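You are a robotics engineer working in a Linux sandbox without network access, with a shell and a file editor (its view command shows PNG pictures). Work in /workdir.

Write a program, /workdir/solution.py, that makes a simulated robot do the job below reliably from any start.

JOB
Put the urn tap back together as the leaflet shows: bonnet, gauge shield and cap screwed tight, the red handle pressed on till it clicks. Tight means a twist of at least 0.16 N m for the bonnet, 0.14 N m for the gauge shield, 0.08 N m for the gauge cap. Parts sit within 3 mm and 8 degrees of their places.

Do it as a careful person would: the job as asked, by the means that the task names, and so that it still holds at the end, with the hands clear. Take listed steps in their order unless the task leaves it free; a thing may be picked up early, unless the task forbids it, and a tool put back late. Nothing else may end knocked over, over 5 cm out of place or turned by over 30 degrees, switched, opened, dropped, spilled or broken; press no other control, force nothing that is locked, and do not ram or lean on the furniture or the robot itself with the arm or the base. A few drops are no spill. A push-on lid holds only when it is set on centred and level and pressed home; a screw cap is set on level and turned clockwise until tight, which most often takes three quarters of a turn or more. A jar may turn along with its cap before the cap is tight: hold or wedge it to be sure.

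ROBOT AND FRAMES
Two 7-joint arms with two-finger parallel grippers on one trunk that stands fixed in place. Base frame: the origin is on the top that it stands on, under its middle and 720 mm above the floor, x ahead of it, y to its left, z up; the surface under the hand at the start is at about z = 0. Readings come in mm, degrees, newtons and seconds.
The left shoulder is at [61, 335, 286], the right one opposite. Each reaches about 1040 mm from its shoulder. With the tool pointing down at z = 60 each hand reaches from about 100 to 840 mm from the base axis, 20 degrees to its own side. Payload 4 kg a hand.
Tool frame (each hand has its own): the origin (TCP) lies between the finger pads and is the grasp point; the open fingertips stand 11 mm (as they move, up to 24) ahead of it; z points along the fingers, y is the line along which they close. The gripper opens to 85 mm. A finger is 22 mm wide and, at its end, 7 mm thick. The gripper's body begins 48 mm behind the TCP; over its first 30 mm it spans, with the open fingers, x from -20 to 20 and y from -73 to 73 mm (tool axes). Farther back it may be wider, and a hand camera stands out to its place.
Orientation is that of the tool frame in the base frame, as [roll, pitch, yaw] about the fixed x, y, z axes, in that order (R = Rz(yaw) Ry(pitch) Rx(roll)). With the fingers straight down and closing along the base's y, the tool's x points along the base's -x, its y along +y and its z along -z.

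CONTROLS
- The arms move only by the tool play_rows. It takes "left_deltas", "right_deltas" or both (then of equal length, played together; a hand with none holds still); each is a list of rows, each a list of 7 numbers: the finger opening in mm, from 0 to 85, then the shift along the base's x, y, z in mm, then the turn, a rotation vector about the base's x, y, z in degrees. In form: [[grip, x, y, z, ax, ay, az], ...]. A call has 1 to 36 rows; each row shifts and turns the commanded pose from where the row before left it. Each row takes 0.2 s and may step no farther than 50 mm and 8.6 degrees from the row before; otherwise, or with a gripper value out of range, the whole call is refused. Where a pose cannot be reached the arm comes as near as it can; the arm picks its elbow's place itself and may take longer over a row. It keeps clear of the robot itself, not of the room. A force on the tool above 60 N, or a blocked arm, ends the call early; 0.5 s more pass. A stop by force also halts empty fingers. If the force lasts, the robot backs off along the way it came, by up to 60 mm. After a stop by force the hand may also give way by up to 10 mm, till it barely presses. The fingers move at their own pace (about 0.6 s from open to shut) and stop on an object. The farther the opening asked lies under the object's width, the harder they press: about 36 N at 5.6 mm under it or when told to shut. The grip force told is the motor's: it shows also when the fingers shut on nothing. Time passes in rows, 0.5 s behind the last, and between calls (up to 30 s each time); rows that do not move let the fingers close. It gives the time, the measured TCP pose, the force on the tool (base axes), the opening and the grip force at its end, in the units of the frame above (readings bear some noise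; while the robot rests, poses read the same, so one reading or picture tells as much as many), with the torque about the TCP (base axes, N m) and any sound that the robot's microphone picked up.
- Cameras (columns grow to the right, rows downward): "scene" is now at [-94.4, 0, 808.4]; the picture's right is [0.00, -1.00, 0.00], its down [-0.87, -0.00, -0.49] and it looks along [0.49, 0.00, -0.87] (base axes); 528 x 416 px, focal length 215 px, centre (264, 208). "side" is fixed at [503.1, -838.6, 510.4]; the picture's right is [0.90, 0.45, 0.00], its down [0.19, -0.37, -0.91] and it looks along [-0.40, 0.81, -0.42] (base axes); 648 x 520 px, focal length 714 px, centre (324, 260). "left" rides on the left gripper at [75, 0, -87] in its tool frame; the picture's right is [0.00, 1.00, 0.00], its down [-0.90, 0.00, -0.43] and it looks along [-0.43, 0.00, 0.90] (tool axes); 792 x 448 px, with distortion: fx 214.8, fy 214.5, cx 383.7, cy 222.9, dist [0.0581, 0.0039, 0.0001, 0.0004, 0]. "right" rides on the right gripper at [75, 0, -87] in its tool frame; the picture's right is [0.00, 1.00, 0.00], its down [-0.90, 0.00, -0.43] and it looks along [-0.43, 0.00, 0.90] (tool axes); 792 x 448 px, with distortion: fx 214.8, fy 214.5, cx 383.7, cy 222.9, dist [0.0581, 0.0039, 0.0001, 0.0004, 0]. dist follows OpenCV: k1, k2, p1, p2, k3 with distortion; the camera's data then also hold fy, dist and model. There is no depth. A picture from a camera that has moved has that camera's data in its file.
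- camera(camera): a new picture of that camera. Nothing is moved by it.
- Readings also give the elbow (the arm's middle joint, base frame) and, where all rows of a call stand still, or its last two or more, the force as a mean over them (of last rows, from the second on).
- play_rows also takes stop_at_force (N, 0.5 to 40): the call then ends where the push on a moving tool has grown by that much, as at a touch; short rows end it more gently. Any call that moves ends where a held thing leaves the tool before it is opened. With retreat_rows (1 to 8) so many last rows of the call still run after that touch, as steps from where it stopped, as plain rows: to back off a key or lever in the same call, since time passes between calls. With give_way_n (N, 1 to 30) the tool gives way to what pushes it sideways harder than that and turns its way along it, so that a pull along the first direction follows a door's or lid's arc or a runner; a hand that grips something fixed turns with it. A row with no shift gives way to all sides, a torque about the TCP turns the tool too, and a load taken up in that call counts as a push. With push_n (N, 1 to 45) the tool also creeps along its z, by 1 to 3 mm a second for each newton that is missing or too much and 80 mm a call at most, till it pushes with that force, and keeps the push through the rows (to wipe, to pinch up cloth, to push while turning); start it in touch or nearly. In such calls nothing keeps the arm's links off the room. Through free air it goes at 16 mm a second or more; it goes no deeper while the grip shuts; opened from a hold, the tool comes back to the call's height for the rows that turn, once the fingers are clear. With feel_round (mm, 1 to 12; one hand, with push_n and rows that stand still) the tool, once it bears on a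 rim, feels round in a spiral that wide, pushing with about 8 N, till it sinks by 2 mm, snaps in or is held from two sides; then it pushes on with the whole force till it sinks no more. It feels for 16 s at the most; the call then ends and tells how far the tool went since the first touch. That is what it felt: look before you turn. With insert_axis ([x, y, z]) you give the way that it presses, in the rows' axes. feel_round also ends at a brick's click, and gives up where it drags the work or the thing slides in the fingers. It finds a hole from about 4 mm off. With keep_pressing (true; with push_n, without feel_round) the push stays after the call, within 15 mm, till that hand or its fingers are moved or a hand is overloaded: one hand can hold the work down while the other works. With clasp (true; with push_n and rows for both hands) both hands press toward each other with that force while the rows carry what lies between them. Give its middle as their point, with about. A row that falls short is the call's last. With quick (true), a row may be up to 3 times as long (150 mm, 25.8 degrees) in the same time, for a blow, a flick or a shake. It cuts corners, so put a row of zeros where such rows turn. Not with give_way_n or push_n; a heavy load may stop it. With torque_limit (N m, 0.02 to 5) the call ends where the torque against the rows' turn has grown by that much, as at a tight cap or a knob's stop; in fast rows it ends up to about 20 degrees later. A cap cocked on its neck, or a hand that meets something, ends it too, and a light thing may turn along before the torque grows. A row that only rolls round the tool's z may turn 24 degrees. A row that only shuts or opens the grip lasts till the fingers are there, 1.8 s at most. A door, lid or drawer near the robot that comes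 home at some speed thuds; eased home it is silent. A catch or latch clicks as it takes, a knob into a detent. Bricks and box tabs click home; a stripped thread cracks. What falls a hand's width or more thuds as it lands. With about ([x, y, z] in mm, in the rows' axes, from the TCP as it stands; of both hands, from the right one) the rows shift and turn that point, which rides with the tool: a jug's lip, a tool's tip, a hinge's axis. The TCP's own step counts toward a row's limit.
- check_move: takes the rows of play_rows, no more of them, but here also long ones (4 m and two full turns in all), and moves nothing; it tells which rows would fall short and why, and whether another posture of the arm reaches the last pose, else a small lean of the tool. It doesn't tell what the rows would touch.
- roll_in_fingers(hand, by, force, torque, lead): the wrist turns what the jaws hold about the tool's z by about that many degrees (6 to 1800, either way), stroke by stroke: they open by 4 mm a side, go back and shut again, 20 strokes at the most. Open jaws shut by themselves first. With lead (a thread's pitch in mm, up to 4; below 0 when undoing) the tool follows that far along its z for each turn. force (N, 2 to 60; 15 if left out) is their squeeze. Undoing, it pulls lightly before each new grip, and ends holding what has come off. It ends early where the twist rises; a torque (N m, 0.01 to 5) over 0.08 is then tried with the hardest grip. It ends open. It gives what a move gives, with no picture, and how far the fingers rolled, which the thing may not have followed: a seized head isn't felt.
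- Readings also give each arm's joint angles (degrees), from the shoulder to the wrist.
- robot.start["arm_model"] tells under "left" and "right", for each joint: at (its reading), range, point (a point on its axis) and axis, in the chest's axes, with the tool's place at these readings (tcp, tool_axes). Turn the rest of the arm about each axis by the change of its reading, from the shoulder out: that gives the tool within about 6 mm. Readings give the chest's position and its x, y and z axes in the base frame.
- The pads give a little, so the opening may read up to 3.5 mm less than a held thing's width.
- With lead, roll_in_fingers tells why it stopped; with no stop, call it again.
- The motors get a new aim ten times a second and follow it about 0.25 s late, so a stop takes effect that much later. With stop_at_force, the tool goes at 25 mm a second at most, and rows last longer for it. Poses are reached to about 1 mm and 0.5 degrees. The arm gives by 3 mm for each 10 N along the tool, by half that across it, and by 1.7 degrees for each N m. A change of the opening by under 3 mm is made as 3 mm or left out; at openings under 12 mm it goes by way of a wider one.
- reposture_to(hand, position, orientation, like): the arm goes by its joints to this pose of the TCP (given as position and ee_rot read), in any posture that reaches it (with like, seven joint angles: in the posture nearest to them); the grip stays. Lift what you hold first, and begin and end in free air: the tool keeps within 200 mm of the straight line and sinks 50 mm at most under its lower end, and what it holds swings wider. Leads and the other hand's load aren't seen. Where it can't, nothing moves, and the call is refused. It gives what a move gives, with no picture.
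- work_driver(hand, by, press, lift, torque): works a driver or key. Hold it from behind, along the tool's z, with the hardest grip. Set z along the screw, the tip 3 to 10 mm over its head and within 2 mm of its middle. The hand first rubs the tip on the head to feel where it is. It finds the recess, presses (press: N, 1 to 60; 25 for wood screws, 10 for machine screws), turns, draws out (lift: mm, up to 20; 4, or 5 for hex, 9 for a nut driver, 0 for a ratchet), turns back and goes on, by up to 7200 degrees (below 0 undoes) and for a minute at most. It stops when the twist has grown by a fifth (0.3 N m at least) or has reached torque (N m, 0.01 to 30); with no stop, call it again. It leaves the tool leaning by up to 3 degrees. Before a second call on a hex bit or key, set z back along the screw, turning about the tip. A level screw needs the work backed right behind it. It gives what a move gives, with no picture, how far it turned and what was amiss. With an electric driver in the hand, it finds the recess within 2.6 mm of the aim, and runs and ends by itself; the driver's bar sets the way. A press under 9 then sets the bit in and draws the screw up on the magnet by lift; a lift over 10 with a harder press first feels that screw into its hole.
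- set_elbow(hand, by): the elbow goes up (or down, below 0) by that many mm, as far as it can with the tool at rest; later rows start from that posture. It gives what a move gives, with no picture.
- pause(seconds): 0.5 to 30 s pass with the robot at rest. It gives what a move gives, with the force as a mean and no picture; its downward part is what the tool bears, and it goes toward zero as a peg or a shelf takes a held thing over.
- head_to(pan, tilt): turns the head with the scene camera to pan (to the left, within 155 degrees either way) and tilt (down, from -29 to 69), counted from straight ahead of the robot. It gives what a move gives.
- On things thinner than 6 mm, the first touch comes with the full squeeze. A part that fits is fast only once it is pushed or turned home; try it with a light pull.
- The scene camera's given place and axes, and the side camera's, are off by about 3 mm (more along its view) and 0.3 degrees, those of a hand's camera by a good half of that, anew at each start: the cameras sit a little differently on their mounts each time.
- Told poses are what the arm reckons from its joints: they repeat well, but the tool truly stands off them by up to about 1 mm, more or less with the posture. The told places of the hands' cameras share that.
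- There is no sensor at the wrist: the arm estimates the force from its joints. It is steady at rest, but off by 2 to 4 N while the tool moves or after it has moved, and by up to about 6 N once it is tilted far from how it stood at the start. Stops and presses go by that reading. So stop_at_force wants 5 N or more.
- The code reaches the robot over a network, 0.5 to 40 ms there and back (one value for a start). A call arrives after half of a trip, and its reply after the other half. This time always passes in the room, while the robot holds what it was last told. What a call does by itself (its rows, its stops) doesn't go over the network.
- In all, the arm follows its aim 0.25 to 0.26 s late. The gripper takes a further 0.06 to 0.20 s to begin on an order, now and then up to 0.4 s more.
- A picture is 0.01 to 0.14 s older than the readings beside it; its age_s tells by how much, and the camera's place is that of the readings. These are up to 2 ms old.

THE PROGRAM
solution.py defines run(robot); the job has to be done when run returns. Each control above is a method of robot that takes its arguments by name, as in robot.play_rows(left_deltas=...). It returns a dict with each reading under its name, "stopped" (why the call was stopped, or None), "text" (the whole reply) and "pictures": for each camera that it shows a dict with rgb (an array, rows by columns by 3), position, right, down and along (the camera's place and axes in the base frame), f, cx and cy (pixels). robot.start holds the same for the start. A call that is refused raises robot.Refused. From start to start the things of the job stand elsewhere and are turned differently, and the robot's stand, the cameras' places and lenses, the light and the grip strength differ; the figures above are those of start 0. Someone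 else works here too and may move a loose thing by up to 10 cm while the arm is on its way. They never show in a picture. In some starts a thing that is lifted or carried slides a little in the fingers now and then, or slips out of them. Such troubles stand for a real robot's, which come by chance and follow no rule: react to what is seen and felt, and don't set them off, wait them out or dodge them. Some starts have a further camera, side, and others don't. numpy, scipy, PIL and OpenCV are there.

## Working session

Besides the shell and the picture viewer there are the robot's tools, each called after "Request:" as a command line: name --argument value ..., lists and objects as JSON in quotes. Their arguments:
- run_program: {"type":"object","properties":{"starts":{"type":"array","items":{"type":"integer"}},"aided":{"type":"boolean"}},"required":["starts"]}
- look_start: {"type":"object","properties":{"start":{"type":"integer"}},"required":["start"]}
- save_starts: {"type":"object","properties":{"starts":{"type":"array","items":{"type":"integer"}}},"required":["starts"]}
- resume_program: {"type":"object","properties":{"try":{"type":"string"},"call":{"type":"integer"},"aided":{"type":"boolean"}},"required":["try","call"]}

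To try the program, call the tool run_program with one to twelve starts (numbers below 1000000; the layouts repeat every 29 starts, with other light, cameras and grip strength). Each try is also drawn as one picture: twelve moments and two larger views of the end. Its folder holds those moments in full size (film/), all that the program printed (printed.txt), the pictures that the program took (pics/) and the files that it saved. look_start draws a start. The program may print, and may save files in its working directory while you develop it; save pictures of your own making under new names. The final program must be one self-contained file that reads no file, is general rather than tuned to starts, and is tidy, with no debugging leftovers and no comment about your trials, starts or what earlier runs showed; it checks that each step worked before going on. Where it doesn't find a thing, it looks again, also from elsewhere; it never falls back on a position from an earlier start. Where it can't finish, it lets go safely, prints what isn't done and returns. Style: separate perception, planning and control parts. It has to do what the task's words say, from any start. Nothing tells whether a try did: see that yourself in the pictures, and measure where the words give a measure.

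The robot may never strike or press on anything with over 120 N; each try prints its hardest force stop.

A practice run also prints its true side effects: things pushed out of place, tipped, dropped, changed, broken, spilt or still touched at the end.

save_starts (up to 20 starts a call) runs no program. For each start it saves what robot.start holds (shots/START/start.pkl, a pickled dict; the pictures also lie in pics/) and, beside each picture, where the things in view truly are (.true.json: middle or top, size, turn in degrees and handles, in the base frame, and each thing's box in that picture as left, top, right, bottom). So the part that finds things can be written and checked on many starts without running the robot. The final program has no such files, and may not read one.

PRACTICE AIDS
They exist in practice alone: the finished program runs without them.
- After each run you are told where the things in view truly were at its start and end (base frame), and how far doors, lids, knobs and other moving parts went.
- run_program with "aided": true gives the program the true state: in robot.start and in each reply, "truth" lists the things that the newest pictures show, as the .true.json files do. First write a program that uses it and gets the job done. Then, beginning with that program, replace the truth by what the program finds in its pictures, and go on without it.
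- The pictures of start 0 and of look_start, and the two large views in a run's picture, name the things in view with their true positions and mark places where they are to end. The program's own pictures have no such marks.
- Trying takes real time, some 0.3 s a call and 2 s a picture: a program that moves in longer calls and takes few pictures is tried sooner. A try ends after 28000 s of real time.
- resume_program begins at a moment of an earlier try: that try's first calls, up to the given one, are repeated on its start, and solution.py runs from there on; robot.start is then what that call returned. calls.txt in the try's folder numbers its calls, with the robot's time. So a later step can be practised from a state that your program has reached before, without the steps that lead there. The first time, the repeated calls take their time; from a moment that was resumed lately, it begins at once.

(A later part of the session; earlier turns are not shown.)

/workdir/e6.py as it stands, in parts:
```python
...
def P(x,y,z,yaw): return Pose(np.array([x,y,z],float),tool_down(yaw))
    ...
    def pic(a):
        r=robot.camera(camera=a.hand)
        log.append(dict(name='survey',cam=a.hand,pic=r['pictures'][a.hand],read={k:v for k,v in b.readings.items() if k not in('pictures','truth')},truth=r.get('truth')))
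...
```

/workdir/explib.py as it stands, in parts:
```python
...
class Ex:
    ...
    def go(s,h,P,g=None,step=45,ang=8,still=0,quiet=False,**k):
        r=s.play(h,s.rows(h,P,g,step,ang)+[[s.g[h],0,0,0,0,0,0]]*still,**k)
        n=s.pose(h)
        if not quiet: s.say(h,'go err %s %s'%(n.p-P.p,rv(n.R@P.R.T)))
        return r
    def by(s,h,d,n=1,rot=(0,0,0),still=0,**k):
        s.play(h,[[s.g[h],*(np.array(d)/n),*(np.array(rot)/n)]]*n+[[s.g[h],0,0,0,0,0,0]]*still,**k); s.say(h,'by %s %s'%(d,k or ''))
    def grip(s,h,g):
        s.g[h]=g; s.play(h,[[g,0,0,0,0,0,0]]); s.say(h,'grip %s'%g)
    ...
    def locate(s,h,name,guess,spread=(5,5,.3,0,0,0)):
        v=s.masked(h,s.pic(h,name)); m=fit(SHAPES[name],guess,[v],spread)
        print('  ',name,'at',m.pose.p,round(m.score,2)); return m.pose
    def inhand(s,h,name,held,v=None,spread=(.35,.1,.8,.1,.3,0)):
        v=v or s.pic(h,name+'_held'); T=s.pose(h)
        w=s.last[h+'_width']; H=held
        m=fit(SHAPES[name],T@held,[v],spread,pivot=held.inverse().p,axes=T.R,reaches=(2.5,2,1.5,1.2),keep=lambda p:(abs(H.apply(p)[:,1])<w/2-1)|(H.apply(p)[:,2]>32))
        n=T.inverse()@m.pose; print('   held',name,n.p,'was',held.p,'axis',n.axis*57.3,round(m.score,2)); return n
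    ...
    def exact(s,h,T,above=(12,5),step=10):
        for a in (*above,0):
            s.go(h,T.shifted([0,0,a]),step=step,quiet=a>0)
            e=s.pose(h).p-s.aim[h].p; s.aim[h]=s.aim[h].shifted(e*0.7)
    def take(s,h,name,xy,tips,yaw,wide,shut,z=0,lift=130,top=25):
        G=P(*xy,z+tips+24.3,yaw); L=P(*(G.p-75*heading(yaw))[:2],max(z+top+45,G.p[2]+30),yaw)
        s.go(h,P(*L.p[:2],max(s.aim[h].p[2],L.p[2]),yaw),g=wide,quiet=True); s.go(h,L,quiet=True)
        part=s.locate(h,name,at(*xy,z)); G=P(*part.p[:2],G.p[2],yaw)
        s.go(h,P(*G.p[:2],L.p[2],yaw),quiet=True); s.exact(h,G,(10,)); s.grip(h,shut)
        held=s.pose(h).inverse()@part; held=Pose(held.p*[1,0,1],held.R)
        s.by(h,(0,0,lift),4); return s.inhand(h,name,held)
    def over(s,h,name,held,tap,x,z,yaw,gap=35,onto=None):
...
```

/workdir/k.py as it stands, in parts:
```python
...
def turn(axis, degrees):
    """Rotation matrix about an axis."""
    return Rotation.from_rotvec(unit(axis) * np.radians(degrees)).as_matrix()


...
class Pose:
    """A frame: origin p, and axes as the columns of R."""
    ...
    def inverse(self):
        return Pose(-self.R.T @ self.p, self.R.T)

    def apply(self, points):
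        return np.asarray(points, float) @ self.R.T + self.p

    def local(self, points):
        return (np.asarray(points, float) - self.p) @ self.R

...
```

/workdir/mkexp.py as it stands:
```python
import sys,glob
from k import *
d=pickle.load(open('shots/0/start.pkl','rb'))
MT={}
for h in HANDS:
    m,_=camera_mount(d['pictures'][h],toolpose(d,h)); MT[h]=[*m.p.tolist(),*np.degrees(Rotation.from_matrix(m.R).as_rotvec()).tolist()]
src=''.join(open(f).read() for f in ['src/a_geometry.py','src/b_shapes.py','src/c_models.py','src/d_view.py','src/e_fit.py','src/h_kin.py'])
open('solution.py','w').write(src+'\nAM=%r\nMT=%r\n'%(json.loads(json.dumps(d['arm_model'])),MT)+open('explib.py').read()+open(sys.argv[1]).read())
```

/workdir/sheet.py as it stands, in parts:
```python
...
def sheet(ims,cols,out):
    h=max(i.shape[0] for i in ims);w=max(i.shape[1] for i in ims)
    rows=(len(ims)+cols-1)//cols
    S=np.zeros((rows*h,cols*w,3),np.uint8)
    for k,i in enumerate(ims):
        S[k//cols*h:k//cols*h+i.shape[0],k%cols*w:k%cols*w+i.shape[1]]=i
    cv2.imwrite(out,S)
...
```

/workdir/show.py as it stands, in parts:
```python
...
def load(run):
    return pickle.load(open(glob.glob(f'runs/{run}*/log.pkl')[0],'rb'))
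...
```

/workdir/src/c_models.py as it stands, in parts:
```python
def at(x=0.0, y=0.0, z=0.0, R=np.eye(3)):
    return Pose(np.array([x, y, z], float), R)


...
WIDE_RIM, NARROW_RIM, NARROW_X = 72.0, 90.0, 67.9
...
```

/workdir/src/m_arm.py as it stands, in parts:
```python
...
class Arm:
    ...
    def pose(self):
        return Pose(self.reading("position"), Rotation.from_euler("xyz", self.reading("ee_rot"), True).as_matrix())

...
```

View /workdir/start0/pics/000_scene.png

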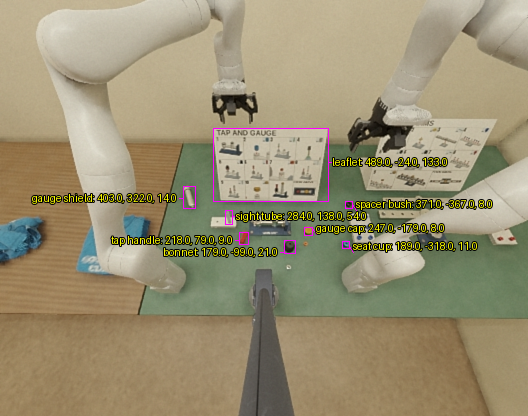

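View /workdir/start0/pics/000_side.png

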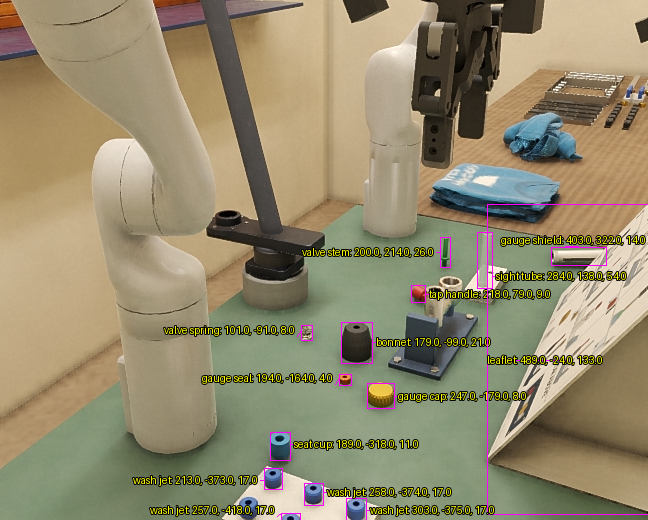

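```bash
cd /workdir && cat explib.py e5.py e6.py; cat sheet.py; cat tab.py; cat runs/016_start1/printed.txt | head -30
```

```text
import pickle,time
np.set_printoptions(precision=1,suppress=True,linewidth=220)
def euler(R): return Rotation.from_matrix(R).as_euler('xyz',degrees=True).tolist()
def toolpose(r,h): return Pose(np.array(r[h+'_position'],float), Rotation.from_euler('xyz',r[h+'_ee_rot'],degrees=True).as_matrix())
def P(x,y,z,yaw=180,R=None): return Pose(np.array([x,y,z],float),tool_down(yaw) if R is None else R)
def rv(R): return np.degrees(Rotation.from_matrix(R).as_rotvec())
def dl(v): return Pose(np.array(v[:3],float),Rotation.from_rotvec(np.radians(v[3:6])).as_matrix())
class Ex:
    def __init__(s,robot):
        s.r=robot; s.last=robot.start; s.log=[]
        d=robot.start
        s.g={h:(85 if d[h+'_width']>84 else d[h+'_width']) for h in HANDS}
        d0=pickle.load(open('/workdir/shots/0/start.pkl','rb')) if 0 else None
        s.m={h:ArmModel(AM[h],Pose(np.array([0,-.1,285.8]),np.array([[1.0, 0.0004, 0.0], [-0.0004, 1.0, 0.0], [0.0, 0.0, 1.0]]).T)) for h in HANDS}
        s.aim={h:toolpose(d,h) for h in HANDS}
        s.mount={h:dl(MT[h]) for h in HANDS}
    def pose(s,h): return toolpose(s.last,h)
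    def rows(s,h,P,g=None,step=45,ang=8):
        P0=s.aim[h]
        if g is not None: s.g[h]=g
        dp=P.p-P0.p; dr=rv(P.R@P0.R.T)
        n=int(max(1,np.ceil(np.linalg.norm(dp)/step),np.ceil(np.linalg.norm(dr)/ang)))
        return [[float(v) for v in (s.g[h],*(dp/n),*(dr/n))] for _ in range(n)]
    def play(s,h,rows,**k):
        rows=[[float(v) for v in r] for r in rows]
        for i in range(0,len(rows),36):
            s.last=s.r.play_rows(**{h+'_deltas':rows[i:i+36]},**k)
        for r in rows: s.aim[h]=s.aim[h].shifted(r[1:4]).turned(Rotation.from_rotvec(np.radians(r[4:])).as_matrix())
        d,a=s.aim[h].gap(s.pose(h))
        if s.last['stopped'] or d>3 or a>2 or 'push_n' in k: s.aim[h]=s.pose(h)
        return s.last
    def go(s,h,P,g=None,step=45,ang=8,still=0,quiet=False,**k):
        r=s.play(h,s.rows(h,P,g,step,ang)+[[s.g[h],0,0,0,0,0,0]]*still,**k)
        n=s.pose(h)
        if not quiet: s.say(h,'go err %s %s'%(n.p-P.p,rv(n.R@P.R.T)))
        return r
    def by(s,h,d,n=1,rot=(0,0,0),still=0,**k):
        s.play(h,[[s.g[h],*(np.array(d)/n),*(np.array(rot)/n)]]*n+[[s.g[h],0,0,0,0,0,0]]*still,**k); s.say(h,'by %s %s'%(d,k or ''))
    def grip(s,h,g):
        s.g[h]=g; s.play(h,[[g,0,0,0,0,0,0]]); s.say(h,'grip %s'%g)
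    def pause(s,h,t):
        s.last=s.r.pause(seconds=t); s.say(h,'pause')
    def ik(s,h,P,sw=0):
        q,ok=s.m[h].solve(P.p[None],P.R[None],np.array([sw],float)); return q[0]
    def rep(s,h,P,sw=0):
        q=s.ik(h,P,sw)
        try:
            s.last=s.r.reposture_to(hand=h,position=P.p.tolist(),orientation=euler(P.R),like=q.tolist())
            s.aim[h]=P; s.say(h,'rep %s'%q); return True
        except s.r.Refused as e: print('REFUSED',P.p,q,e); return False
    def say(s,h,m=''):
        r=s.last; f=lambda k:np.array(r[h+k])
        extra={k:v for k,v in r.items() if not k.startswith(('left_','right_','chest','head','arm_m')) and 'allow a turn' not in k and k not in('text','t','stopped','truth','pictures')}
        print(m,'| t',r['t'],f('_position'),'F',f('_wrist_force'),'M',r[h+'_moment'],'w',r[h+'_width'],r[h+'_grasp_force'],'q',np.round(r[h+'_joint angles']).astype(int).tolist(),r['stopped'] or '',extra or '')
    def pic(s,c,name=''):
        r=s.r.camera(camera=c); p=r['pictures'][c]
        s.log.append(dict(name=name,cam=c,pic=p,read={k:v for k,v in s.last.items() if k!='pictures'},truth=r.get('truth')))
        pickle.dump(s.log,open('log.pkl','wb'))
        s.truth={t['name']:t for t in (r.get('truth') or [])}
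        if c not in HANDS: return View(p)
        return View(p,s.pose(c)@s.mount[c])
    def masked(s,h,v,held=None):
        T=s.pose(h)
        return v.cover([T.apply(b.corners) for b in finger_blocks(s.last[h+'_width'])]+([(T@held[1]).apply(u) for u in SHAPES[held[0]].hulls] if held else []))
    def locate(s,h,name,guess,spread=(5,5,.3,0,0,0)):
        v=s.masked(h,s.pic(h,name)); m=fit(SHAPES[name],guess,[v],spread)
        print('  ',name,'at',m.pose.p,round(m.score,2)); return m.pose
    def inhand(s,h,name,held,v=None,spread=(.35,.1,.8,.1,.3,0)):
        v=v or s.pic(h,name+'_held'); T=s.pose(h)
        w=s.last[h+'_width']; H=held
        m=fit(SHAPES[name],T@held,[v],spread,pivot=held.inverse().p,axes=T.R,reaches=(2.5,2,1.5,1.2),keep=lambda p:(abs(H.apply(p)[:,1])<w/2-1)|(H.apply(p)[:,2]>32))
        n=T.inverse()@m.pose; print('   held',name,n.p,'was',held.p,'axis',n.axis*57.3,round(m.score,2)); return n
    def tap(s,h,guess,held=None,v=None):
        v=s.masked(h,v or s.pic(h,'tap'),held); m=fit(TAP,guess,[v],(3,3,2,.2,.2,1))
        print('   tap',m.pose.p,rv(m.pose.R),round(m.score,2)); return m.pose

    def exact(s,h,T,above=(12,5),step=10):
        for a in (*above,0):
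            s.go(h,T.shifted([0,0,a]),step=step,quiet=a>0)
            e=s.pose(h).p-s.aim[h].p; s.aim[h]=s.aim[h].shifted(e*0.7)
    def take(s,h,name,xy,tips,yaw,wide,shut,z=0,lift=130,top=25):
        G=P(*xy,z+tips+24.3,yaw); L=P(*(G.p-75*heading(yaw))[:2],max(z+top+45,G.p[2]+30),yaw)
        s.go(h,P(*L.p[:2],max(s.aim[h].p[2],L.p[2]),yaw),g=wide,quiet=True); s.go(h,L,quiet=True)
        part=s.locate(h,name,at(*xy,z)); G=P(*part.p[:2],G.p[2],yaw)
        s.go(h,P(*G.p[:2],L.p[2],yaw),quiet=True); s.exact(h,G,(10,)); s.grip(h,shut)
        held=s.pose(h).inverse()@part; held=Pose(held.p*[1,0,1],held.R)
        s.by(h,(0,0,lift),4); return s.inhand(h,name,held)
    def over(s,h,name,held,tap,x,z,yaw,gap=35,onto=None):
        goal=tap.apply([x,0,z]); T=P(0,0,0,yaw); T=T.shifted(goal+[0,0,gap]-(T@held).p)
        s.go(h,P(*T.p[:2],max(s.aim[h].p[2],T.p[2]),yaw),quiet=True); s.go(h,T,quiet=True)
        v=s.pic(h,'hover'); held=s.inhand(h,name,held,v); tap=s.tap(h,tap,(name,held),v)
        goal=tap.apply([x,0,z])
        if onto:
            n,zz,hh=onto; m=fit(SHAPES[n],at(*tap.apply([x,0,zz])),[s.masked(h,v,(name,held))],(1.5,1.5,.4,1.5,1.5,0),keep=lambda p:p[:,2]>hh)
            goal=m.pose.apply([0,0,z-zz]); print('   onto',n,tap.local(m.pose.p),tap.local(goal),round(m.score,2))
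        T=T.shifted(goal+[0,0,3]-(T@held).p); s.exact(h,T)
        print('   part bottom from goal',(s.pose(h)@held).p-goal); return held,tap
def run(robot):
    x=Ex(robot); h='left'
    x.grip(h,0); x.by(h,(0,0,0),1,rot=(0,0,.01))
    for k in range(14):
        x.play(h,[[0,0,0,0,0,0,-3]]+[[0]*7]*2); r=x.last
        if k%2: x.pic(h,'t')
        print(k,r['left_ee_rot'][2],r['left_moment'],r['left_position'],r.get('heard'),x.truth['bonnet']['yaw'] if k%2 else '',r['stopped'])
        if r.get('heard') or r['left_moment'][2]>0.9: break
    x.grip(h,60)
import pickle
np.set_printoptions(precision=1,suppress=True,linewidth=220)
def P(x,y,z,yaw): return Pose(np.array([x,y,z],float),tool_down(yaw))
def run(robot):
    b=Body(robot); log=[]
    def pic(a):
        r=robot.camera(camera=a.hand)
        log.append(dict(name='survey',cam=a.hand,pic=r['pictures'][a.hand],read={k:v for k,v in b.readings.items() if k not in('pictures','truth')},truth=r.get('truth')))
    for a in b.arms.values():
        s=a.side
        if a.pose.p[2]<350: a.move(Pose(np.array([*a.pose.p[:2],350.]),a.pose.R))
        V=P(260,s*500,340,s*25)
        q,ok=a.model.solve(V.p[None],V.R[None],np.zeros(1)); t=b.readings['t']; q0=a.joints
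        ok=a.reposture(V,q[0]); print(a.hand,ok,round(b.readings['t']-t,1),q0,a.joints)
    for a in b.arms.values():
        s=a.side; pic(a)
        for V in (P(300,s*170,330,0),P(160,s*110,330,-s*15)):
            ok=a.move(V); pic(a)
            if not ok: print('short',V.p)
        q=a.joints
        ok=a.move(P(330,s*330,350,0),P(230,s*690,380,s*65)); print(ok,q,a.joints,b.readings['t'])
    pickle.dump(dict(log=log,start={k:v for k,v in robot.start.items()}),open('log.pkl','wb'))
import cv2,sys,numpy as np,pickle
def sheet(ims,cols,out):
    h=max(i.shape[0] for i in ims);w=max(i.shape[1] for i in ims)
    rows=(len(ims)+cols-1)//cols
    S=np.zeros((rows*h,cols*w,3),np.uint8)
    for k,i in enumerate(ims):
        S[k//cols*h:k//cols*h+i.shape[0],k%cols*w:k%cols*w+i.shape[1]]=i
    cv2.imwrite(out,S)
if __name__=='__main__':
    sheet([cv2.imread(f'shots/{s}/pics/000_scene.png') for s in (1,2,3,9,10,24)],3,'v/a.png')
    sheet([cv2.imread(f'shots/{s}/pics/000_side.png') for s in (1,2,3,9,10,24)],3,'v/b.png')
import json,glob,pickle,os
names=['seat cup','valve stem','valve spring','bonnet','tap handle','gauge seal','sight tube','gauge shield','gauge cap','leaflet']
for s in range(29):
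    if not os.path.exists(f'shots/{s}'): continue
    T={}
    other=set()
    for f in glob.glob(f'shots/{s}/pics/*.true.json'):
        for t in json.load(open(f))['things']:
            if t['name'] in names: T[t['name']]=t
            else: other.add(t['name'])
    d=pickle.load(open(f'shots/{s}/start.pkl','rb'))
    print('==',s,list(d['pictures']),d['left_position'],d['left_ee_rot'],d['right_position'],d['right_ee_rot'],d['chest position'],d['head pan, tilt'],other)
    for n in names:
        if n in T:
            t=T[n];print('   ',n,t['centre'],t['size'],t['yaw'],t['tilt'],t['foot_top_z'])
left True 18.0 [ 15.4   8.6 -23.9  86.4   3.5  85.8 140.6] [ 138.5    6.4 -176.5  106.3    0.5   80.2   20.2]
right False 0.0 [118.5 -30.3  72.5  99.   28.8  90.7 131.9] [118.5 -30.3  72.5  99.   28.8  90.7 131.9]
short [300. 170. 330.]
short [160. 110. 330.]
False [ 175.4   12.7 -175.6  112.3    0.8   80.3   -4.4] [ 175.8   11.6 -175.1  111.     0.3   80.5   -1.7] 21.5
short [ 300. -170.  330.]
short [ 160. -110.  330.]
False [153.5 -60.2  46.3 104.3  45.2 117.1 175.5] [153.6 -60.3  46.1 104.5  45.1 117.2 175.8] 26.2
```

```bash
cd /workdir && cat > tab2.py <<'E'
import json,glob,pickle,os
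names=['seat cup','valve stem','valve spring','bonnet','tap handle','gauge seal','sight tube','gauge shield','gauge cap','leaflet']
SHORT=dict(zip(names,'cup stem spring bonnet handle seal tube shield cap leaflet'.split()))
def truth(s):
    T={};O=[]
    for f in glob.glob(f'shots/{s}/pics/*.true.json'):
        for t in json.load(open(f))['things']:
            if t['name'] in names: T[SHORT[t['name']]]=t
            elif not any(o['centre']==t['centre'] for o in O): O.append(t)
    return T,O
if __name__=='__main__':
  for s in range(29):
    if not os.path.exists(f'shots/{s}'): continue
    T,O=truth(s)
    d=pickle.load(open(f'shots/{s}/start.pkl','rb'))
    print(s,'S' if 'side' in d['pictures'] else '-',' '.join(f"{n[:3]}({T[n]['centre'][0]:.0f},{T[n]['centre'][1]:.0f}){'L' if T[n]['tilt']>20 and n not in('handle','shield') else ''}" for n in SHORT.values() if n in T))
E
python3 tab2.py; python3 - <<'E'
import pickle,numpy as np
for s in range(0,29,1):
    try: d=pickle.load(open(f'/workdir/shots/{s}/start.pkl','rb'))
    except: continue
    print(s,np.round(d['left_position']).astype(int).tolist(),round(d['left_ee_rot'][2]),np.round(d['left_joint angles']).astype(int).tolist(),np.round(d['right_position']).astype(int).tolist(),round(d['right_ee_rot'][2]),np.round(d['right_joint angles']).astype(int).tolist(),d['chest position'])
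print(d['arm_model']['left']['range'])
E
```

```text
0 S cup(189,-318) ste(200,214) spr(101,-91) bon(179,-99) han(218,79) sea(194,-164) tub(284,138) shi(403,322) cap(247,-179) lea(489,-24)
1 S cup(139,-278) ste(287,371) spr(188,-254) bon(168,145) han(143,291) sea(108,-183) tub(269,217) shi(66,89) cap(291,-220) lea(452,6)
2 S cup(215,-286) ste(50,244) spr(46,-108) bon(96,-35) han(137,74) sea(229,-237) tub(199,159) shi(263,309) cap(120,-195) lea(506,-710)
3 S cup(171,-274) ste(176,183) spr(135,-222) bon(122,235) han(134,112) sea(342,-315) tub(254,126) shi(95,51) cap(82,-142) lea(506,-710)
4 S cup(154,-350) ste(140,186) spr(330,-289) bon(228,294) han(335,226) sea(147,-197) tub(239,111) shi(181,39) cap(125,-86) lea(453,-59)
5 S cup(87,5) ste(292,305) spr(132,-141) bon(153,155) han(83,202) sea(140,55) tub(255,156) shi(196,281) cap(338,-247) lea(453,11)
6 S cup(61,-127) ste(181,155) spr(150,-183) bon(83,71) han(108,229) sea(302,-302) tub(260,171) shi(255,321) cap(213,-195) lea(453,11)
7 S cup(141,-188) ste(104,-127) spr(305,-290) bon(356,200) han(184,133) sea(266,-320) tub(291,144) shi(33,173) cap(128,-266) lea(454,-76)
8 S cup(362,-236) ste(83,130) spr(175,0) bon(152,246) han(121,83) sea(258,-68) tub(290,200) shi(265,358) cap(267,-149) lea(489,47)
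9 S cup(36,-74) ste(345,351) spr(124,-24) bon(68,83) han(252,424) sea(154,-164) tub(236,254) shi(136,202) cap(72,-200) lea(453,82)
10 S cup(135,-162) ste(216,188)L spr(327,-353) bon(134,136) han(33,154) sea(240,-297) tub(285,128) shi(121,21) cap(198,-183) lea(506,-710)
11 S cup(97,53) ste(61,158) spr(91,-112) bon(166,139) han(340,274) sea(283,-262) tub(263,167) shi(194,323) cap(254,-174) lea(446,1)
12 S cup(138,-130) ste(356,450) spr(287,-160) bon(109,4) han(160,375) sea(218,185) tub(250,269) shi(380,340) cap(315,-198) lea(477,22)
13 S cup(186,52) ste(165,129) spr(25,-151) bon(116,-1) han(100,-85) sea(135,-121) tub(268,138) shi(153,237) cap(206,-258) lea(453,-59)
14 S cup(181,-235) ste(437,236) spr(213,-293) bon(246,276) han(111,-56) sea(288,-327) tub(290,125) shi(97,89) cap(144,-289) lea(505,-710)
16 S cup(183,-184) ste(125,64) spr(153,-124) bon(368,301) han(190,293) sea(246,130) tub(316,149) shi(104,175) cap(157,-254) lea(489,-26)
17 S cup(164,-121) ste(185,280) spr(185,19) bon(91,-50) han(250,139) sea(158,-9) tub(321,188) shi(96,154) cap(163,-217) lea(490,-25)
18 S cup(222,-151) ste(350,339) spr(135,-169) bon(173,102) han(218,152) sea(188,-196) tub(299,203) shi(211,320) cap(292,-239) lea(453,12)
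19 S cup(308,-330) ste(182,215) spr(77,-143) bon(105,201) han(288,259) sea(105,-83) tub(292,118) shi(124,2) cap(182,-180) lea(451,-65)
20 S cup(172,-94) ste(191,313) spr(181,-186) bon(395,291) han(346,202) sea(118,-61) tub(267,113) shi(126,180) cap(103,-127) lea(480,-44)
21 S cup(126,103) ste(95,149) spr(212,-227) bon(167,175) han(370,238) sea(89,-128) tub(292,118) shi(116,27) cap(102,-30) lea(442,-70)
22 S cup(78,-44) ste(309,268) spr(240,-172) bon(65,-138) han(105,47) sea(106,-88) tub(127,167) shi(258,332) cap(157,-259) lea(453,12)
23 S cup(85,-194) ste(128,-37) spr(219,-217) bon(120,-110) han(57,185) sea(195,-183) tub(260,152) shi(98,89) cap(271,-284) lea(453,-62)
24 S cup(132,-18) ste(39,246) spr(131,40) bon(-13,210) han(306,489) sea(66,-25) tub(191,346) shi(-6,434) cap(197,-50) lea(383,139)
25 S cup(148,-108) ste(372,216) spr(87,-64) bon(121,166) han(204,206) sea(388,-356) tub(229,73) shi(42,212) cap(99,-168) lea(453,-59)
26 S cup(200,-289) ste(226,245) spr(99,-187) bon(36,190) han(143,209) sea(116,-145) tub(253,94) shi(121,106) cap(81,-239) lea(449,-87)
27 S cup(83,-217) ste(198,184) spr(197,-146) bon(146,-71) han(34,142) sea(100,6) tub(241,224) shi(352,313) cap(147,86) lea(453,12)
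28 S cup(140,-121) ste(198,305) spr(103,-27) bon(335,359) han(55,160) sea(186,-204) tub(291,192) shi(138,84) cap(278,-190) lea(453,12)
0 [536, 92, 309] -180 [11, 34, -31, 63, 17, 87, 142] [349, -299, 362] 180 [109, -32, 64, 101, 28, 94, 134] [0.0, -0.1, 285.8]
1 [358, 116, 370] -180 [15, 9, -24, 86, 4, 86, 141] [373, -269, 318] -180 [119, -31, 75, 104, 30, 86, 130] [0.1, -0.0, 285.6]
2 [458, 36, 385] -180 [33, 26, -6, 59, 3, 95, 142] [382, -498, 340] -180 [1, 7, 33, 94, -4, 80, -147] [0.0, 0.0, 285.9]
3 [460, 11, 385] -180 [33, 29, -10, 54, 5, 97, 138] [390, -514, 363] -180 [-6, 9, 27, 87, -4, 85, -146] [0.1, -0.1, 285.9]
4 [543, 11, 324] -180 [28, 40, -13, 47, 8, 94, 142] [429, -412, 329] -180 [46, 21, 81, 94, -21, 84, -142] [-0.0, -0.1, 285.8]
5 [433, 156, 308] -180 [-6, 20, -44, 88, 14, 78, 142] [415, -199, 344] -180 [-26, 18, -63, 88, 16, 84, 143] [-0.0, -0.0, 285.8]
6 [428, 168, 358] 180 [-4, 16, -38, 82, 10, 85, 147] [404, -219, 369] 180 [-37, 20, -76, 86, 19, 88, 142] [0.2, -0.0, 285.8]
7 [543, -9, 314] -180 [31, 42, -10, 45, 7, 94, 142] [372, -396, 320] -180 [-131, -41, -67, 101, -37, 96, -115] [0.1, -0.1, 285.8]
8 [426, 174, 339] -180 [-3, 15, -34, 86, 8, 82, 149] [332, -177, 370] -180 [27, 0, -2, 95, 0, 85, 151] [0.1, -0.1, 285.9]
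9 [403, 456, 311] -180 [14, 9, 41, 98, -6, 76, -152] [376, 22, 304] 180 [48, 23, 0, 78, 0, 79, 132] [-0.1, 0.0, 285.8]
10 [543, 18, 307] -180 [25, 40, -19, 51, 12, 91, 140] [463, -434, 306] -180 [28, 22, 62, 90, -20, 79, -144] [0.1, -0.1, 285.7]
11 [510, 372, 322] -180 [30, 25, 56, 81, -21, 84, -155] [439, -140, 313] -180 [-1, 20, -40, 85, 13, 79, 141] [-0.1, -0.0, 286.0]
12 [402, 223, 283] -180 [2, 10, -18, 101, 3, 70, 159] [441, -130, 301] -180 [-1, 22, -42, 86, 15, 78, 138] [0.1, 0.1, 285.7]
13 [460, 18, 385] -180 [34, 28, -7, 56, 3, 97, 140] [361, -284, 374] -180 [113, -30, 67, 97, 28, 95, 133] [-0.1, 0.0, 285.8]
14 [456, -57, 385] 180 [44, 36, 0, 42, 0, 102, 136] [414, -471, 368] 180 [26, 13, 62, 86, -12, 87, -144] [-0.1, -0.1, 285.9]
16 [440, 136, 350] -180 [5, 18, -32, 79, 10, 85, 144] [420, -186, 367] -180 [-19, 17, -56, 83, 14, 88, 144] [-0.0, -0.1, 285.8]
17 [481, 254, 300] -180 [-25, 25, -53, 86, 20, 78, 151] [422, -182, 318] -180 [-18, 19, -54, 90, 15, 79, 142] [0.1, 0.0, 286.0]
18 [370, 68, 376] -180 [18, 15, -29, 78, 7, 88, 133] [383, -255, 340] 180 [124, -30, 76, 99, 30, 89, 130] [0.1, -0.0, 285.8]
19 [542, 39, 306] -180 [22, 38, -20, 55, 12, 89, 142] [424, -340, 284] 180 [-56, 41, -96, 99, 41, 87, 136] [-0.1, -0.2, 285.6]
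20 [437, 143, 297] -180 [-2, 21, -39, 88, 13, 76, 141] [460, -290, 343] 180 [-43, 32, -82, 84, 32, 91, 142] [-0.0, 0.1, 286.0]
21 [400, 227, 339] -180 [3, 7, -16, 94, 2, 80, 161] [367, -84, 335] -180 [25, 12, -18, 88, 4, 80, 138] [0.0, -0.2, 285.8]
22 [536, 88, 293] -180 [12, 35, -29, 65, 16, 84, 142] [349, -299, 379] -180 [109, -31, 63, 98, 28, 96, 134] [-0.0, 0.0, 285.8]
23 [458, 45, 386] -180 [31, 25, -8, 60, 3, 95, 142] [393, -446, 361] -180 [38, 8, 66, 92, -7, 84, -151] [-0.1, 0.2, 285.8]
24 [366, 455, 368] -180 [0, 2, 23, 94, -1, 85, -156] [376, 1, 282] 180 [46, 22, -1, 84, 0, 74, 134] [-0.1, 0.1, 285.9]
25 [360, 110, 369] 180 [16, 9, -24, 86, 4, 86, 140] [454, -300, 284] -180 [-46, 41, -89, 94, 41, 86, 134] [0.1, 0.1, 285.8]
26 [459, 18, 371] 180 [36, 28, -4, 59, 2, 94, 141] [334, -316, 371] -180 [104, -32, 59, 101, 28, 96, 134] [-0.0, -0.0, 285.7]
27 [494, 227, 320] -180 [-21, 28, -56, 80, 23, 84, 146] [363, -98, 344] -180 [19, 11, -22, 88, 4, 82, 138] [0.1, 0.0, 285.8]
28 [475, 263, 349] -180 [-35, 32, -77, 80, 31, 92, 141] [432, -156, 283] -180 [-4, 20, -40, 92, 13, 73, 142] [0.1, 0.1, 286.0]
[[-175.0, 175.0], [-126.0, 126.0], [-175.0, 175.0], [2.0, 145.0], [-175.0, 175.0], [-117.0, 117.0], [-175.0, 175.0]]
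```

```bash
cd /workdir && cat > t12.py <<'E'
from k import *
L=pickle.load(open('runs/016_start3/log.pkl','rb'))
sheet([l['pic']['rgb'][:,:,::-1] for l in L['log']],2,'v/a.png')
for l in L['log']: print(l['cam'],l['read'][l['cam']+'_position'],l['read'][l['cam']+'_ee_rot'],l['read'][l['cam']+'_joint angles'])
E
python3 t12.py
```

```text
left [459.7, 10.8, 384.9] [180.0, 0.0, -180.0] [33.4, 28.8, -10.4, 54.4, 5.0, 97.1, 138.2]
left [299.5, 169.2, 329.6] [179.8, 0.0, 0.2] [40.2, -2.8, 6.3, 105.1, 0.2, 77.6, -34.1]
left [158.4, 109.1, 330.1] [-179.9, 0.1, -15.3] [55.7, -8.9, -8.2, 110.1, -1.3, 78.8, -48.3]
right [390.5, -513.8, 363.0] [-179.9, 0.0, -179.8] [-6.5, 8.9, 27.4, 87.2, -4.0, 84.9, -145.9]
right [299.9, -170.2, 330.3] [179.7, -0.2, -0.1] [27.0, -2.4, -6.4, 104.6, 0.1, 77.8, -33.5]
right [158.8, -110.7, 330.2] [179.9, -0.2, 14.7] [37.9, -9.6, -22.5, 110.0, -3.5, 78.9, -44.7]
```

View /workdir/v/a.png

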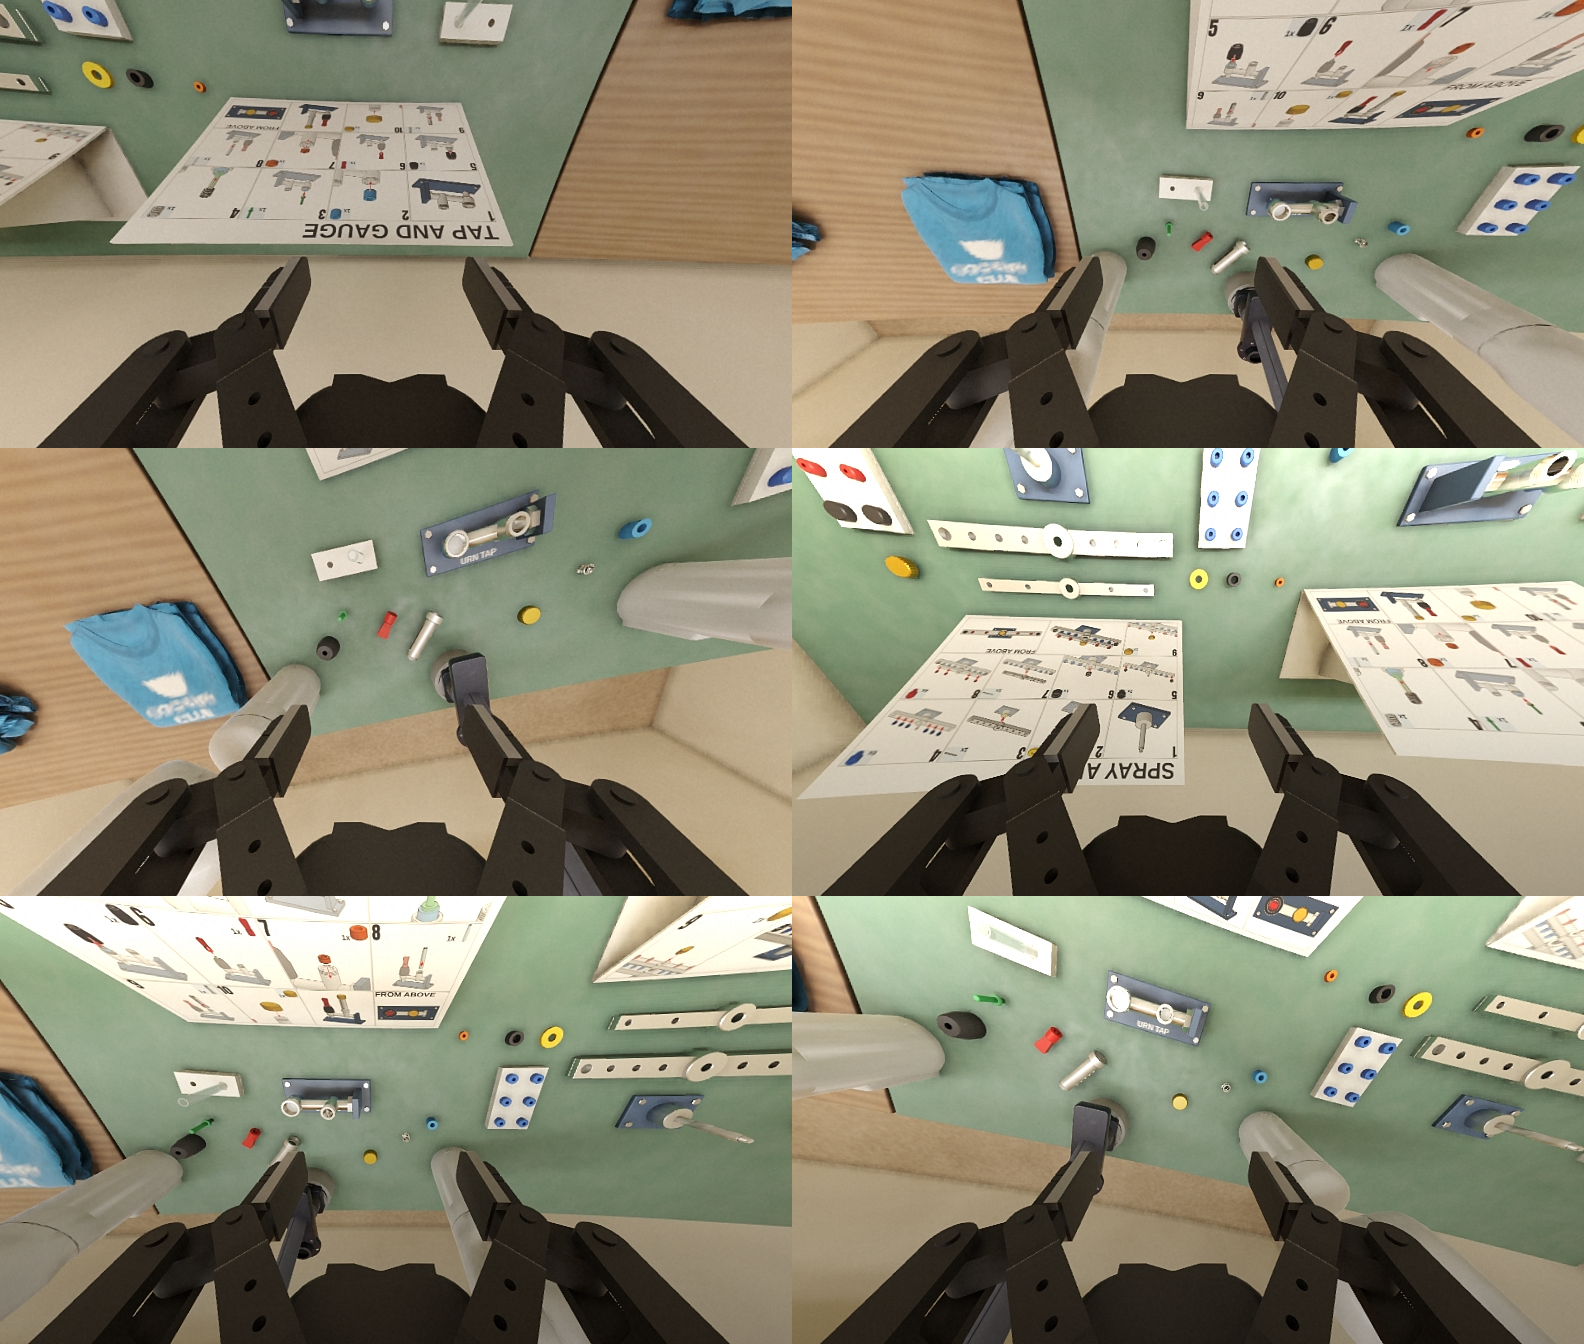

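```bash
cd /workdir && cat e3.py e4.py; tail -n 8 runs/014_start0/calls.txt | cut -c1-250; tail -n 12 runs/014_start0/printed.txt | cut -c1-300; ls v; python3 - <<'E'
from tab2 import *
T,O=truth(0)
for n,t in T.items(): print(n,t['centre'],t['size'],t['yaw'],t['tilt'])
print([(o['name'],o['centre']) for o in O])
E
```

```text
TAP0=Pose(np.array([266,23.3,0]),turn(Z,-90.8))
def run(robot):
    x=Ex(robot); h='left'
    x.go('right',P(300,-600,380))
    x.go(h,P(330,50,300)); x.go(h,P(266,23,200,270))
    def pos(): return np.array(x.last[h+'_position'])
    for d in ((.3,0,0),(0,.3,0),(0,0,-.3),(0,0,0)):
        L=[pos()]
        for i in range(8): x.play(h,[[85,*d,0,0,0]]); L.append(pos())
        print(d,np.array(L).T)
    print(x.last['text'])
    tap=x.tap(h,TAP0)
    x.go(h,P(200,-300,200,330)); x.go(h,P(200,-318,110,330))
    cup=x.locate(h,'cup',at(189,-318))
    G=Pose(cup.p+[0,0,35],tool_down(330))
    x.go(h,G.shifted([0,0,40]),g=45); x.locate(h,'cup',cup); x.go(h,G,step=15); x.go(h,G)
    x.grip(h,19); held=x.pose(h).inverse()@cup
    x.inhand(h,'cup',held)
    x.by(h,(10,0,130),4); held=x.inhand(h,'cup',held)
    x.go(h,P(266,23,165,270)); x.go(h,P(266,23,145,270))
    v=x.pic(h,'hover'); held=x.inhand(h,'cup',held,v); tap=x.tap(h,tap,('cup',held),v)
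    T=x.pose(h); part=T@held
    x.go(h,T.shifted(tap.p+[0,0,76]-part.p),step=15)
    x.go(h,T.shifted(tap.p+[0,0,76]-part.p),step=15)
    x.pic(h,'over'); x.pic('side')
    x.by(h,(0,0,-20),20,stop_at_force=6); print('cup bottom',(x.pose(h)@held).p); x.pause(h,.5)
    x.pic(h,'in'); x.grip(h,35); x.by(h,(0,0,60),3); x.locate(h,'cup',at(*tap.p[:2],60),(2,2,3,0,0,0))
TAP0=Pose(np.array([266,23.3,0]),turn(Z,-90.8))
def run(robot):
    x=Ex(robot); h='right'; tap=TAP0
    held=x.take(h,'stem',(200,214),30,0,30,0,top=55)
    x.go(h,P(200,100,200,0),quiet=True)
    held,tap=x.over(h,'stem',held,tap,0,80,0,onto=('cup',58,18))
    for d in (-8,-8,-4):
        x.by(h,(0,0,d),4,stop_at_force=5); print('bottom',tap.local((x.pose(h)@held).p))
    x.inhand(h,'stem',held,spread=(.3,.1,3,.1,.3,0))
    x.grip(h,25); x.by(h,(0,0,70),3); x.locate(h,'stem',at(*tap.p[:2],66),(2,2,3,2,2,0))
    x.go(h,P(230,-30,200,0),quiet=True)
    h='left'; x.go('right',P(330,-250,300,0),quiet=True);x.go('right',P(330,-560,380,0),quiet=True)
    x.go(h,P(300,0,250,270),quiet=True);x.go(h,P(150,-91,200,240),quiet=True)
    held=x.take(h,'spring',(101,-91),4,240,30,8,lift=150)
    held,tap=x.over(h,'spring',held,tap,0,118.5,270,onto=('stem',66,0))
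    x.pic(h,'over')
    for d in (-8,-25,-7):
        x.by(h,(0,0,d),5,stop_at_force=5); print('bottom',tap.local((x.pose(h)@held).p))
    x.pic(h,'in')
    x.grip(h,30); x.by(h,(0,0,80),3); x.pic(h,'after'); x.pic('side')
    x.go(h,P(230,-50,190,400),quiet=True)
    held=x.take(h,'bonnet',(179,-99),8,400,60,30,lift=160,top=45)
    held,tap=x.over(h,'bonnet',held,tap,0,118.5,430,gap=45,onto=('stem',66,35))
    for k in range(12):
        x.by(h,(0,0,-(25 if k==0 else 3)),(7 if k==0 else 2),stop_at_force=8,still=1); print('bottom',tap.local((x.pose(h)@held).p))
        if x.last['stopped'] or x.last['left_wrist_force'][2]>10: break
    x.pic(h,'in'); x.pic('side')
156 172.8 s camera
157 174.2 s play_rows
158 176.7 s play_rows
159 177.6 s play_rows
160 214.9 s roll_in_fingers
161 252.6 s roll_in_fingers
162 252.6 s camera
163 252.6 s camera
right_mean force: [1.12, -0.29, -0.56]
right_moment: [0.01, 0.36, 0.01]
right_width: 24.8
right_grasp_force: 0.0
right_joint angles: [17.7, 8.5, 68.9, 88.9, -7.9, 87.8, 51.3]
right_elbow: [127.9, -317.9, 701.0]
chest position: [0.0, -0.1, 285.8]
chest axes: [[1.0, 0.0, 0.0], [0.0, 1.0, 0.0], [0.0, 0.0, 1.0]]
head pan, tilt: [0.0, 60.9]
fingers rolled: 203.0
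strokes: 4
stopped: the twist at the wrist rose to the torque asked for
a.png
b.png
cup [189.0, -318.0, 11.0] [21.0, 21.0, 22.0] 25.0 0
stem [200.0, 214.0, 26.0] [16.0, 16.0, 52.0] -23.0 0
spring [101.0, -91.0, 8.0] [15.0, 15.0, 16.0] -131.0 0
seal [194.0, -164.0, 4.0] [14.0, 14.0, 8.0] -141.0 0
tube [284.0, 138.0, 54.0] [14.0, 14.0, 100.0] -91.0 0
bonnet [179.0, -99.0, 21.0] [41.0, 41.0, 41.0] -130.0 0
handle [218.0, 79.0, 9.0] [21.0, 20.0, 50.0] 73.0 99
shield [403.0, 322.0, 14.0] [32.0, 32.0, 96.0] -158.0 93
cap [247.0, -179.0, 8.0] [32.0, 32.0, 15.0] 151.0 0
leaflet [489.0, -24.0, 133.0] [420.0, 193.0, 265.0] -91.0 0
[('wash jet', [303.0, -375.0, 17.0]), ('spacer bush', [371.0, -367.0, 8.0]), ('wash jet', [258.0, -374.0, 17.0]), ('wash jet', [302.0, -419.0, 17.0]), ('wash jet', [257.0, -418.0, 17.0]), ('wash jet', [213.0, -373.0, 17.0])]
```

```bash
cd /workdir && grep -E "left_(position|ee_rot|width|joint an)|right_(position|ee_rot)" runs/014_start0/printed.txt | tail -n 8; ls runs/014_start0/film | tail -n 3; ls pics runs/0*/pics | grep -i -c png; python3 - <<'E'
from k import *
L=pickle.load(open('runs/016_start3/log.pkl','rb'))
import glob
for r in sorted(glob.glob('runs/00[3-6]_start0/log.pkl')):
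    try: print(r,[(i,l['name'],l['cam']) for i,l in enumerate(pickle.load(open(r,'rb')))])
    except Exception as e: print(r,e)
E
```

```text
left_width: 60.8
left_joint angles: [13.8, 46.3, -66.4, 117.0, 54.3, 55.5, 160.7]
right_position: [329.8, -560.6, 380.2]
right_ee_rot: [179.8, -0.2, 0.0]
left_width: 60.8
left_joint angles: [33.9, 30.7, -30.6, 117.3, 25.2, 38.6, 43.0]
right_position: [329.8, -560.6, 380.2]
right_ee_rot: [179.8, -0.2, 0.0]
09_253s.png
10_253s.png
11_253s.png
305
runs/005_start0/log.pkl [(0, 'grip side', 'right'), (1, 'g85', 'right'), (2, 'own g85', 'left'), (3, 'g60', 'right'), (4, 'own g60', 'left'), (5, 'g40', 'right'), (6, 'own g40', 'left'), (7, 'g30', 'right'), (8, 'own g30', 'left'), (9, 'g20', 'right'), (10, 'own g20', 'left'), (11, 'g10', 'right'), (12, 'own g10', 'left'), (13, 'g0', 'right'), (14, 'own g0', 'left'), (15, 'back', 'right'), (16, 'mast', 'left'), (17, 'mast', 'left'), (18, 'mast', 'left')]
runs/006_start0/log.pkl [(0, 'tap', 'left'), (1, 'tap', 'left'), (2, 'tap', 'left'), (3, 'tap', 'left'), (4, 'tap', 'left'), (5, 'tap', 'left'), (6, 'tap', 'left'), (7, 'tap', 'left'), (8, 'tap', 'left'), (9, 'tap', 'left'), (10, 'tap', 'left'), (11, 'tap', 'left'), (12, 'tap', 'left'), (13, 'handle', 'left'), (14, 'handle', 'left'), (15, 'handle', 'left'), (16, 'tube', 'left'), (17, 'tube', 'left'), (18, 'tube', 'left'), (19, 'bonnet', 'left'), (20, 'bonnet', 'left'), (21, 'bonnet', 'left'), (22, 'seal', 'left'), (23, 'seal', 'left'), (24, 'cap', 'left'), (25, 'cap', 'left'), (26, 'spring', 'left'), (27, 'spring', 'left'), (28, 'spring', 'left'), (29, 'shield', 'left'), (30, 'shield', 'left'), (31, 'stem', 'left')]
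```

```bash
cd /workdir && cat > e7.py <<'E'
TAP0=Pose(np.array([266,23.3,0]),turn(Z,-90.8))
def run(robot):
    x=Ex(robot); h='left'; tap=TAP0
    x.by(h,(0,0,110),3); print(x.pose(h).R)
    x.go(h,P(230,-100,220,290))
    held=x.take(h,'seal',(194,-164),2,290,30,8,lift=150,top=10)
    held,tap=x.over(h,'seal',held,tap,NARROW_X,90,270,gap=30)
    x.pic(h,'over')
    x.by(h,(0,0,-4),4,stop_at_force=5); print('bottom',tap.local((x.pose(h)@held).p))
    x.pic(h,'in'); x.grip(h,25); x.by(h,(0,0,60),3); x.by(h,(0,75,0),3); x.pic(h,'after'); print(x.truth.get('gauge seal'))
    x.go(h,P(284,138,220,270),g=40)
    x.go(h,P(284,138+40,170,270)); tube=x.locate(h,'tube',at(284,138,4),(5,5,.5,1,1,0))
    x.go(h,P(*tube.p[:2],170,270)); x.exact(h,P(*tube.p[:2],104,270),(10,)); x.grip(h,10)
    held=x.pose(h).inverse()@tube; held=Pose(held.p*[1,0,1],held.R)
    x.by(h,(0,0,30),3); x.by(h,(0,0,120),3); held=x.inhand(h,'tube',held)
    x.go(h,P(*tap.apply([NARROW_X,0,0])[:2],250,270))
    held,tap=x.over(h,'tube',held,tap,NARROW_X,90,270,gap=20)
    for k in range(14):
        x.by(h,(0,0,-4),2,stop_at_force=5,still=1); print('bottom',tap.local((x.pose(h)@held).p))
        if x.last['stopped'] or x.last['left_wrist_force'][2]>8: break
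    x.pic(h,'in'); x.grip(h,30); x.by(h,(0,0,60),3); x.pic(h,'after'); x.pic('side'); print(x.truth.get('sight tube'),x.truth.get('gauge seal'))
E
python3 mkexp.py e7.py
```

```text
(no output)
```

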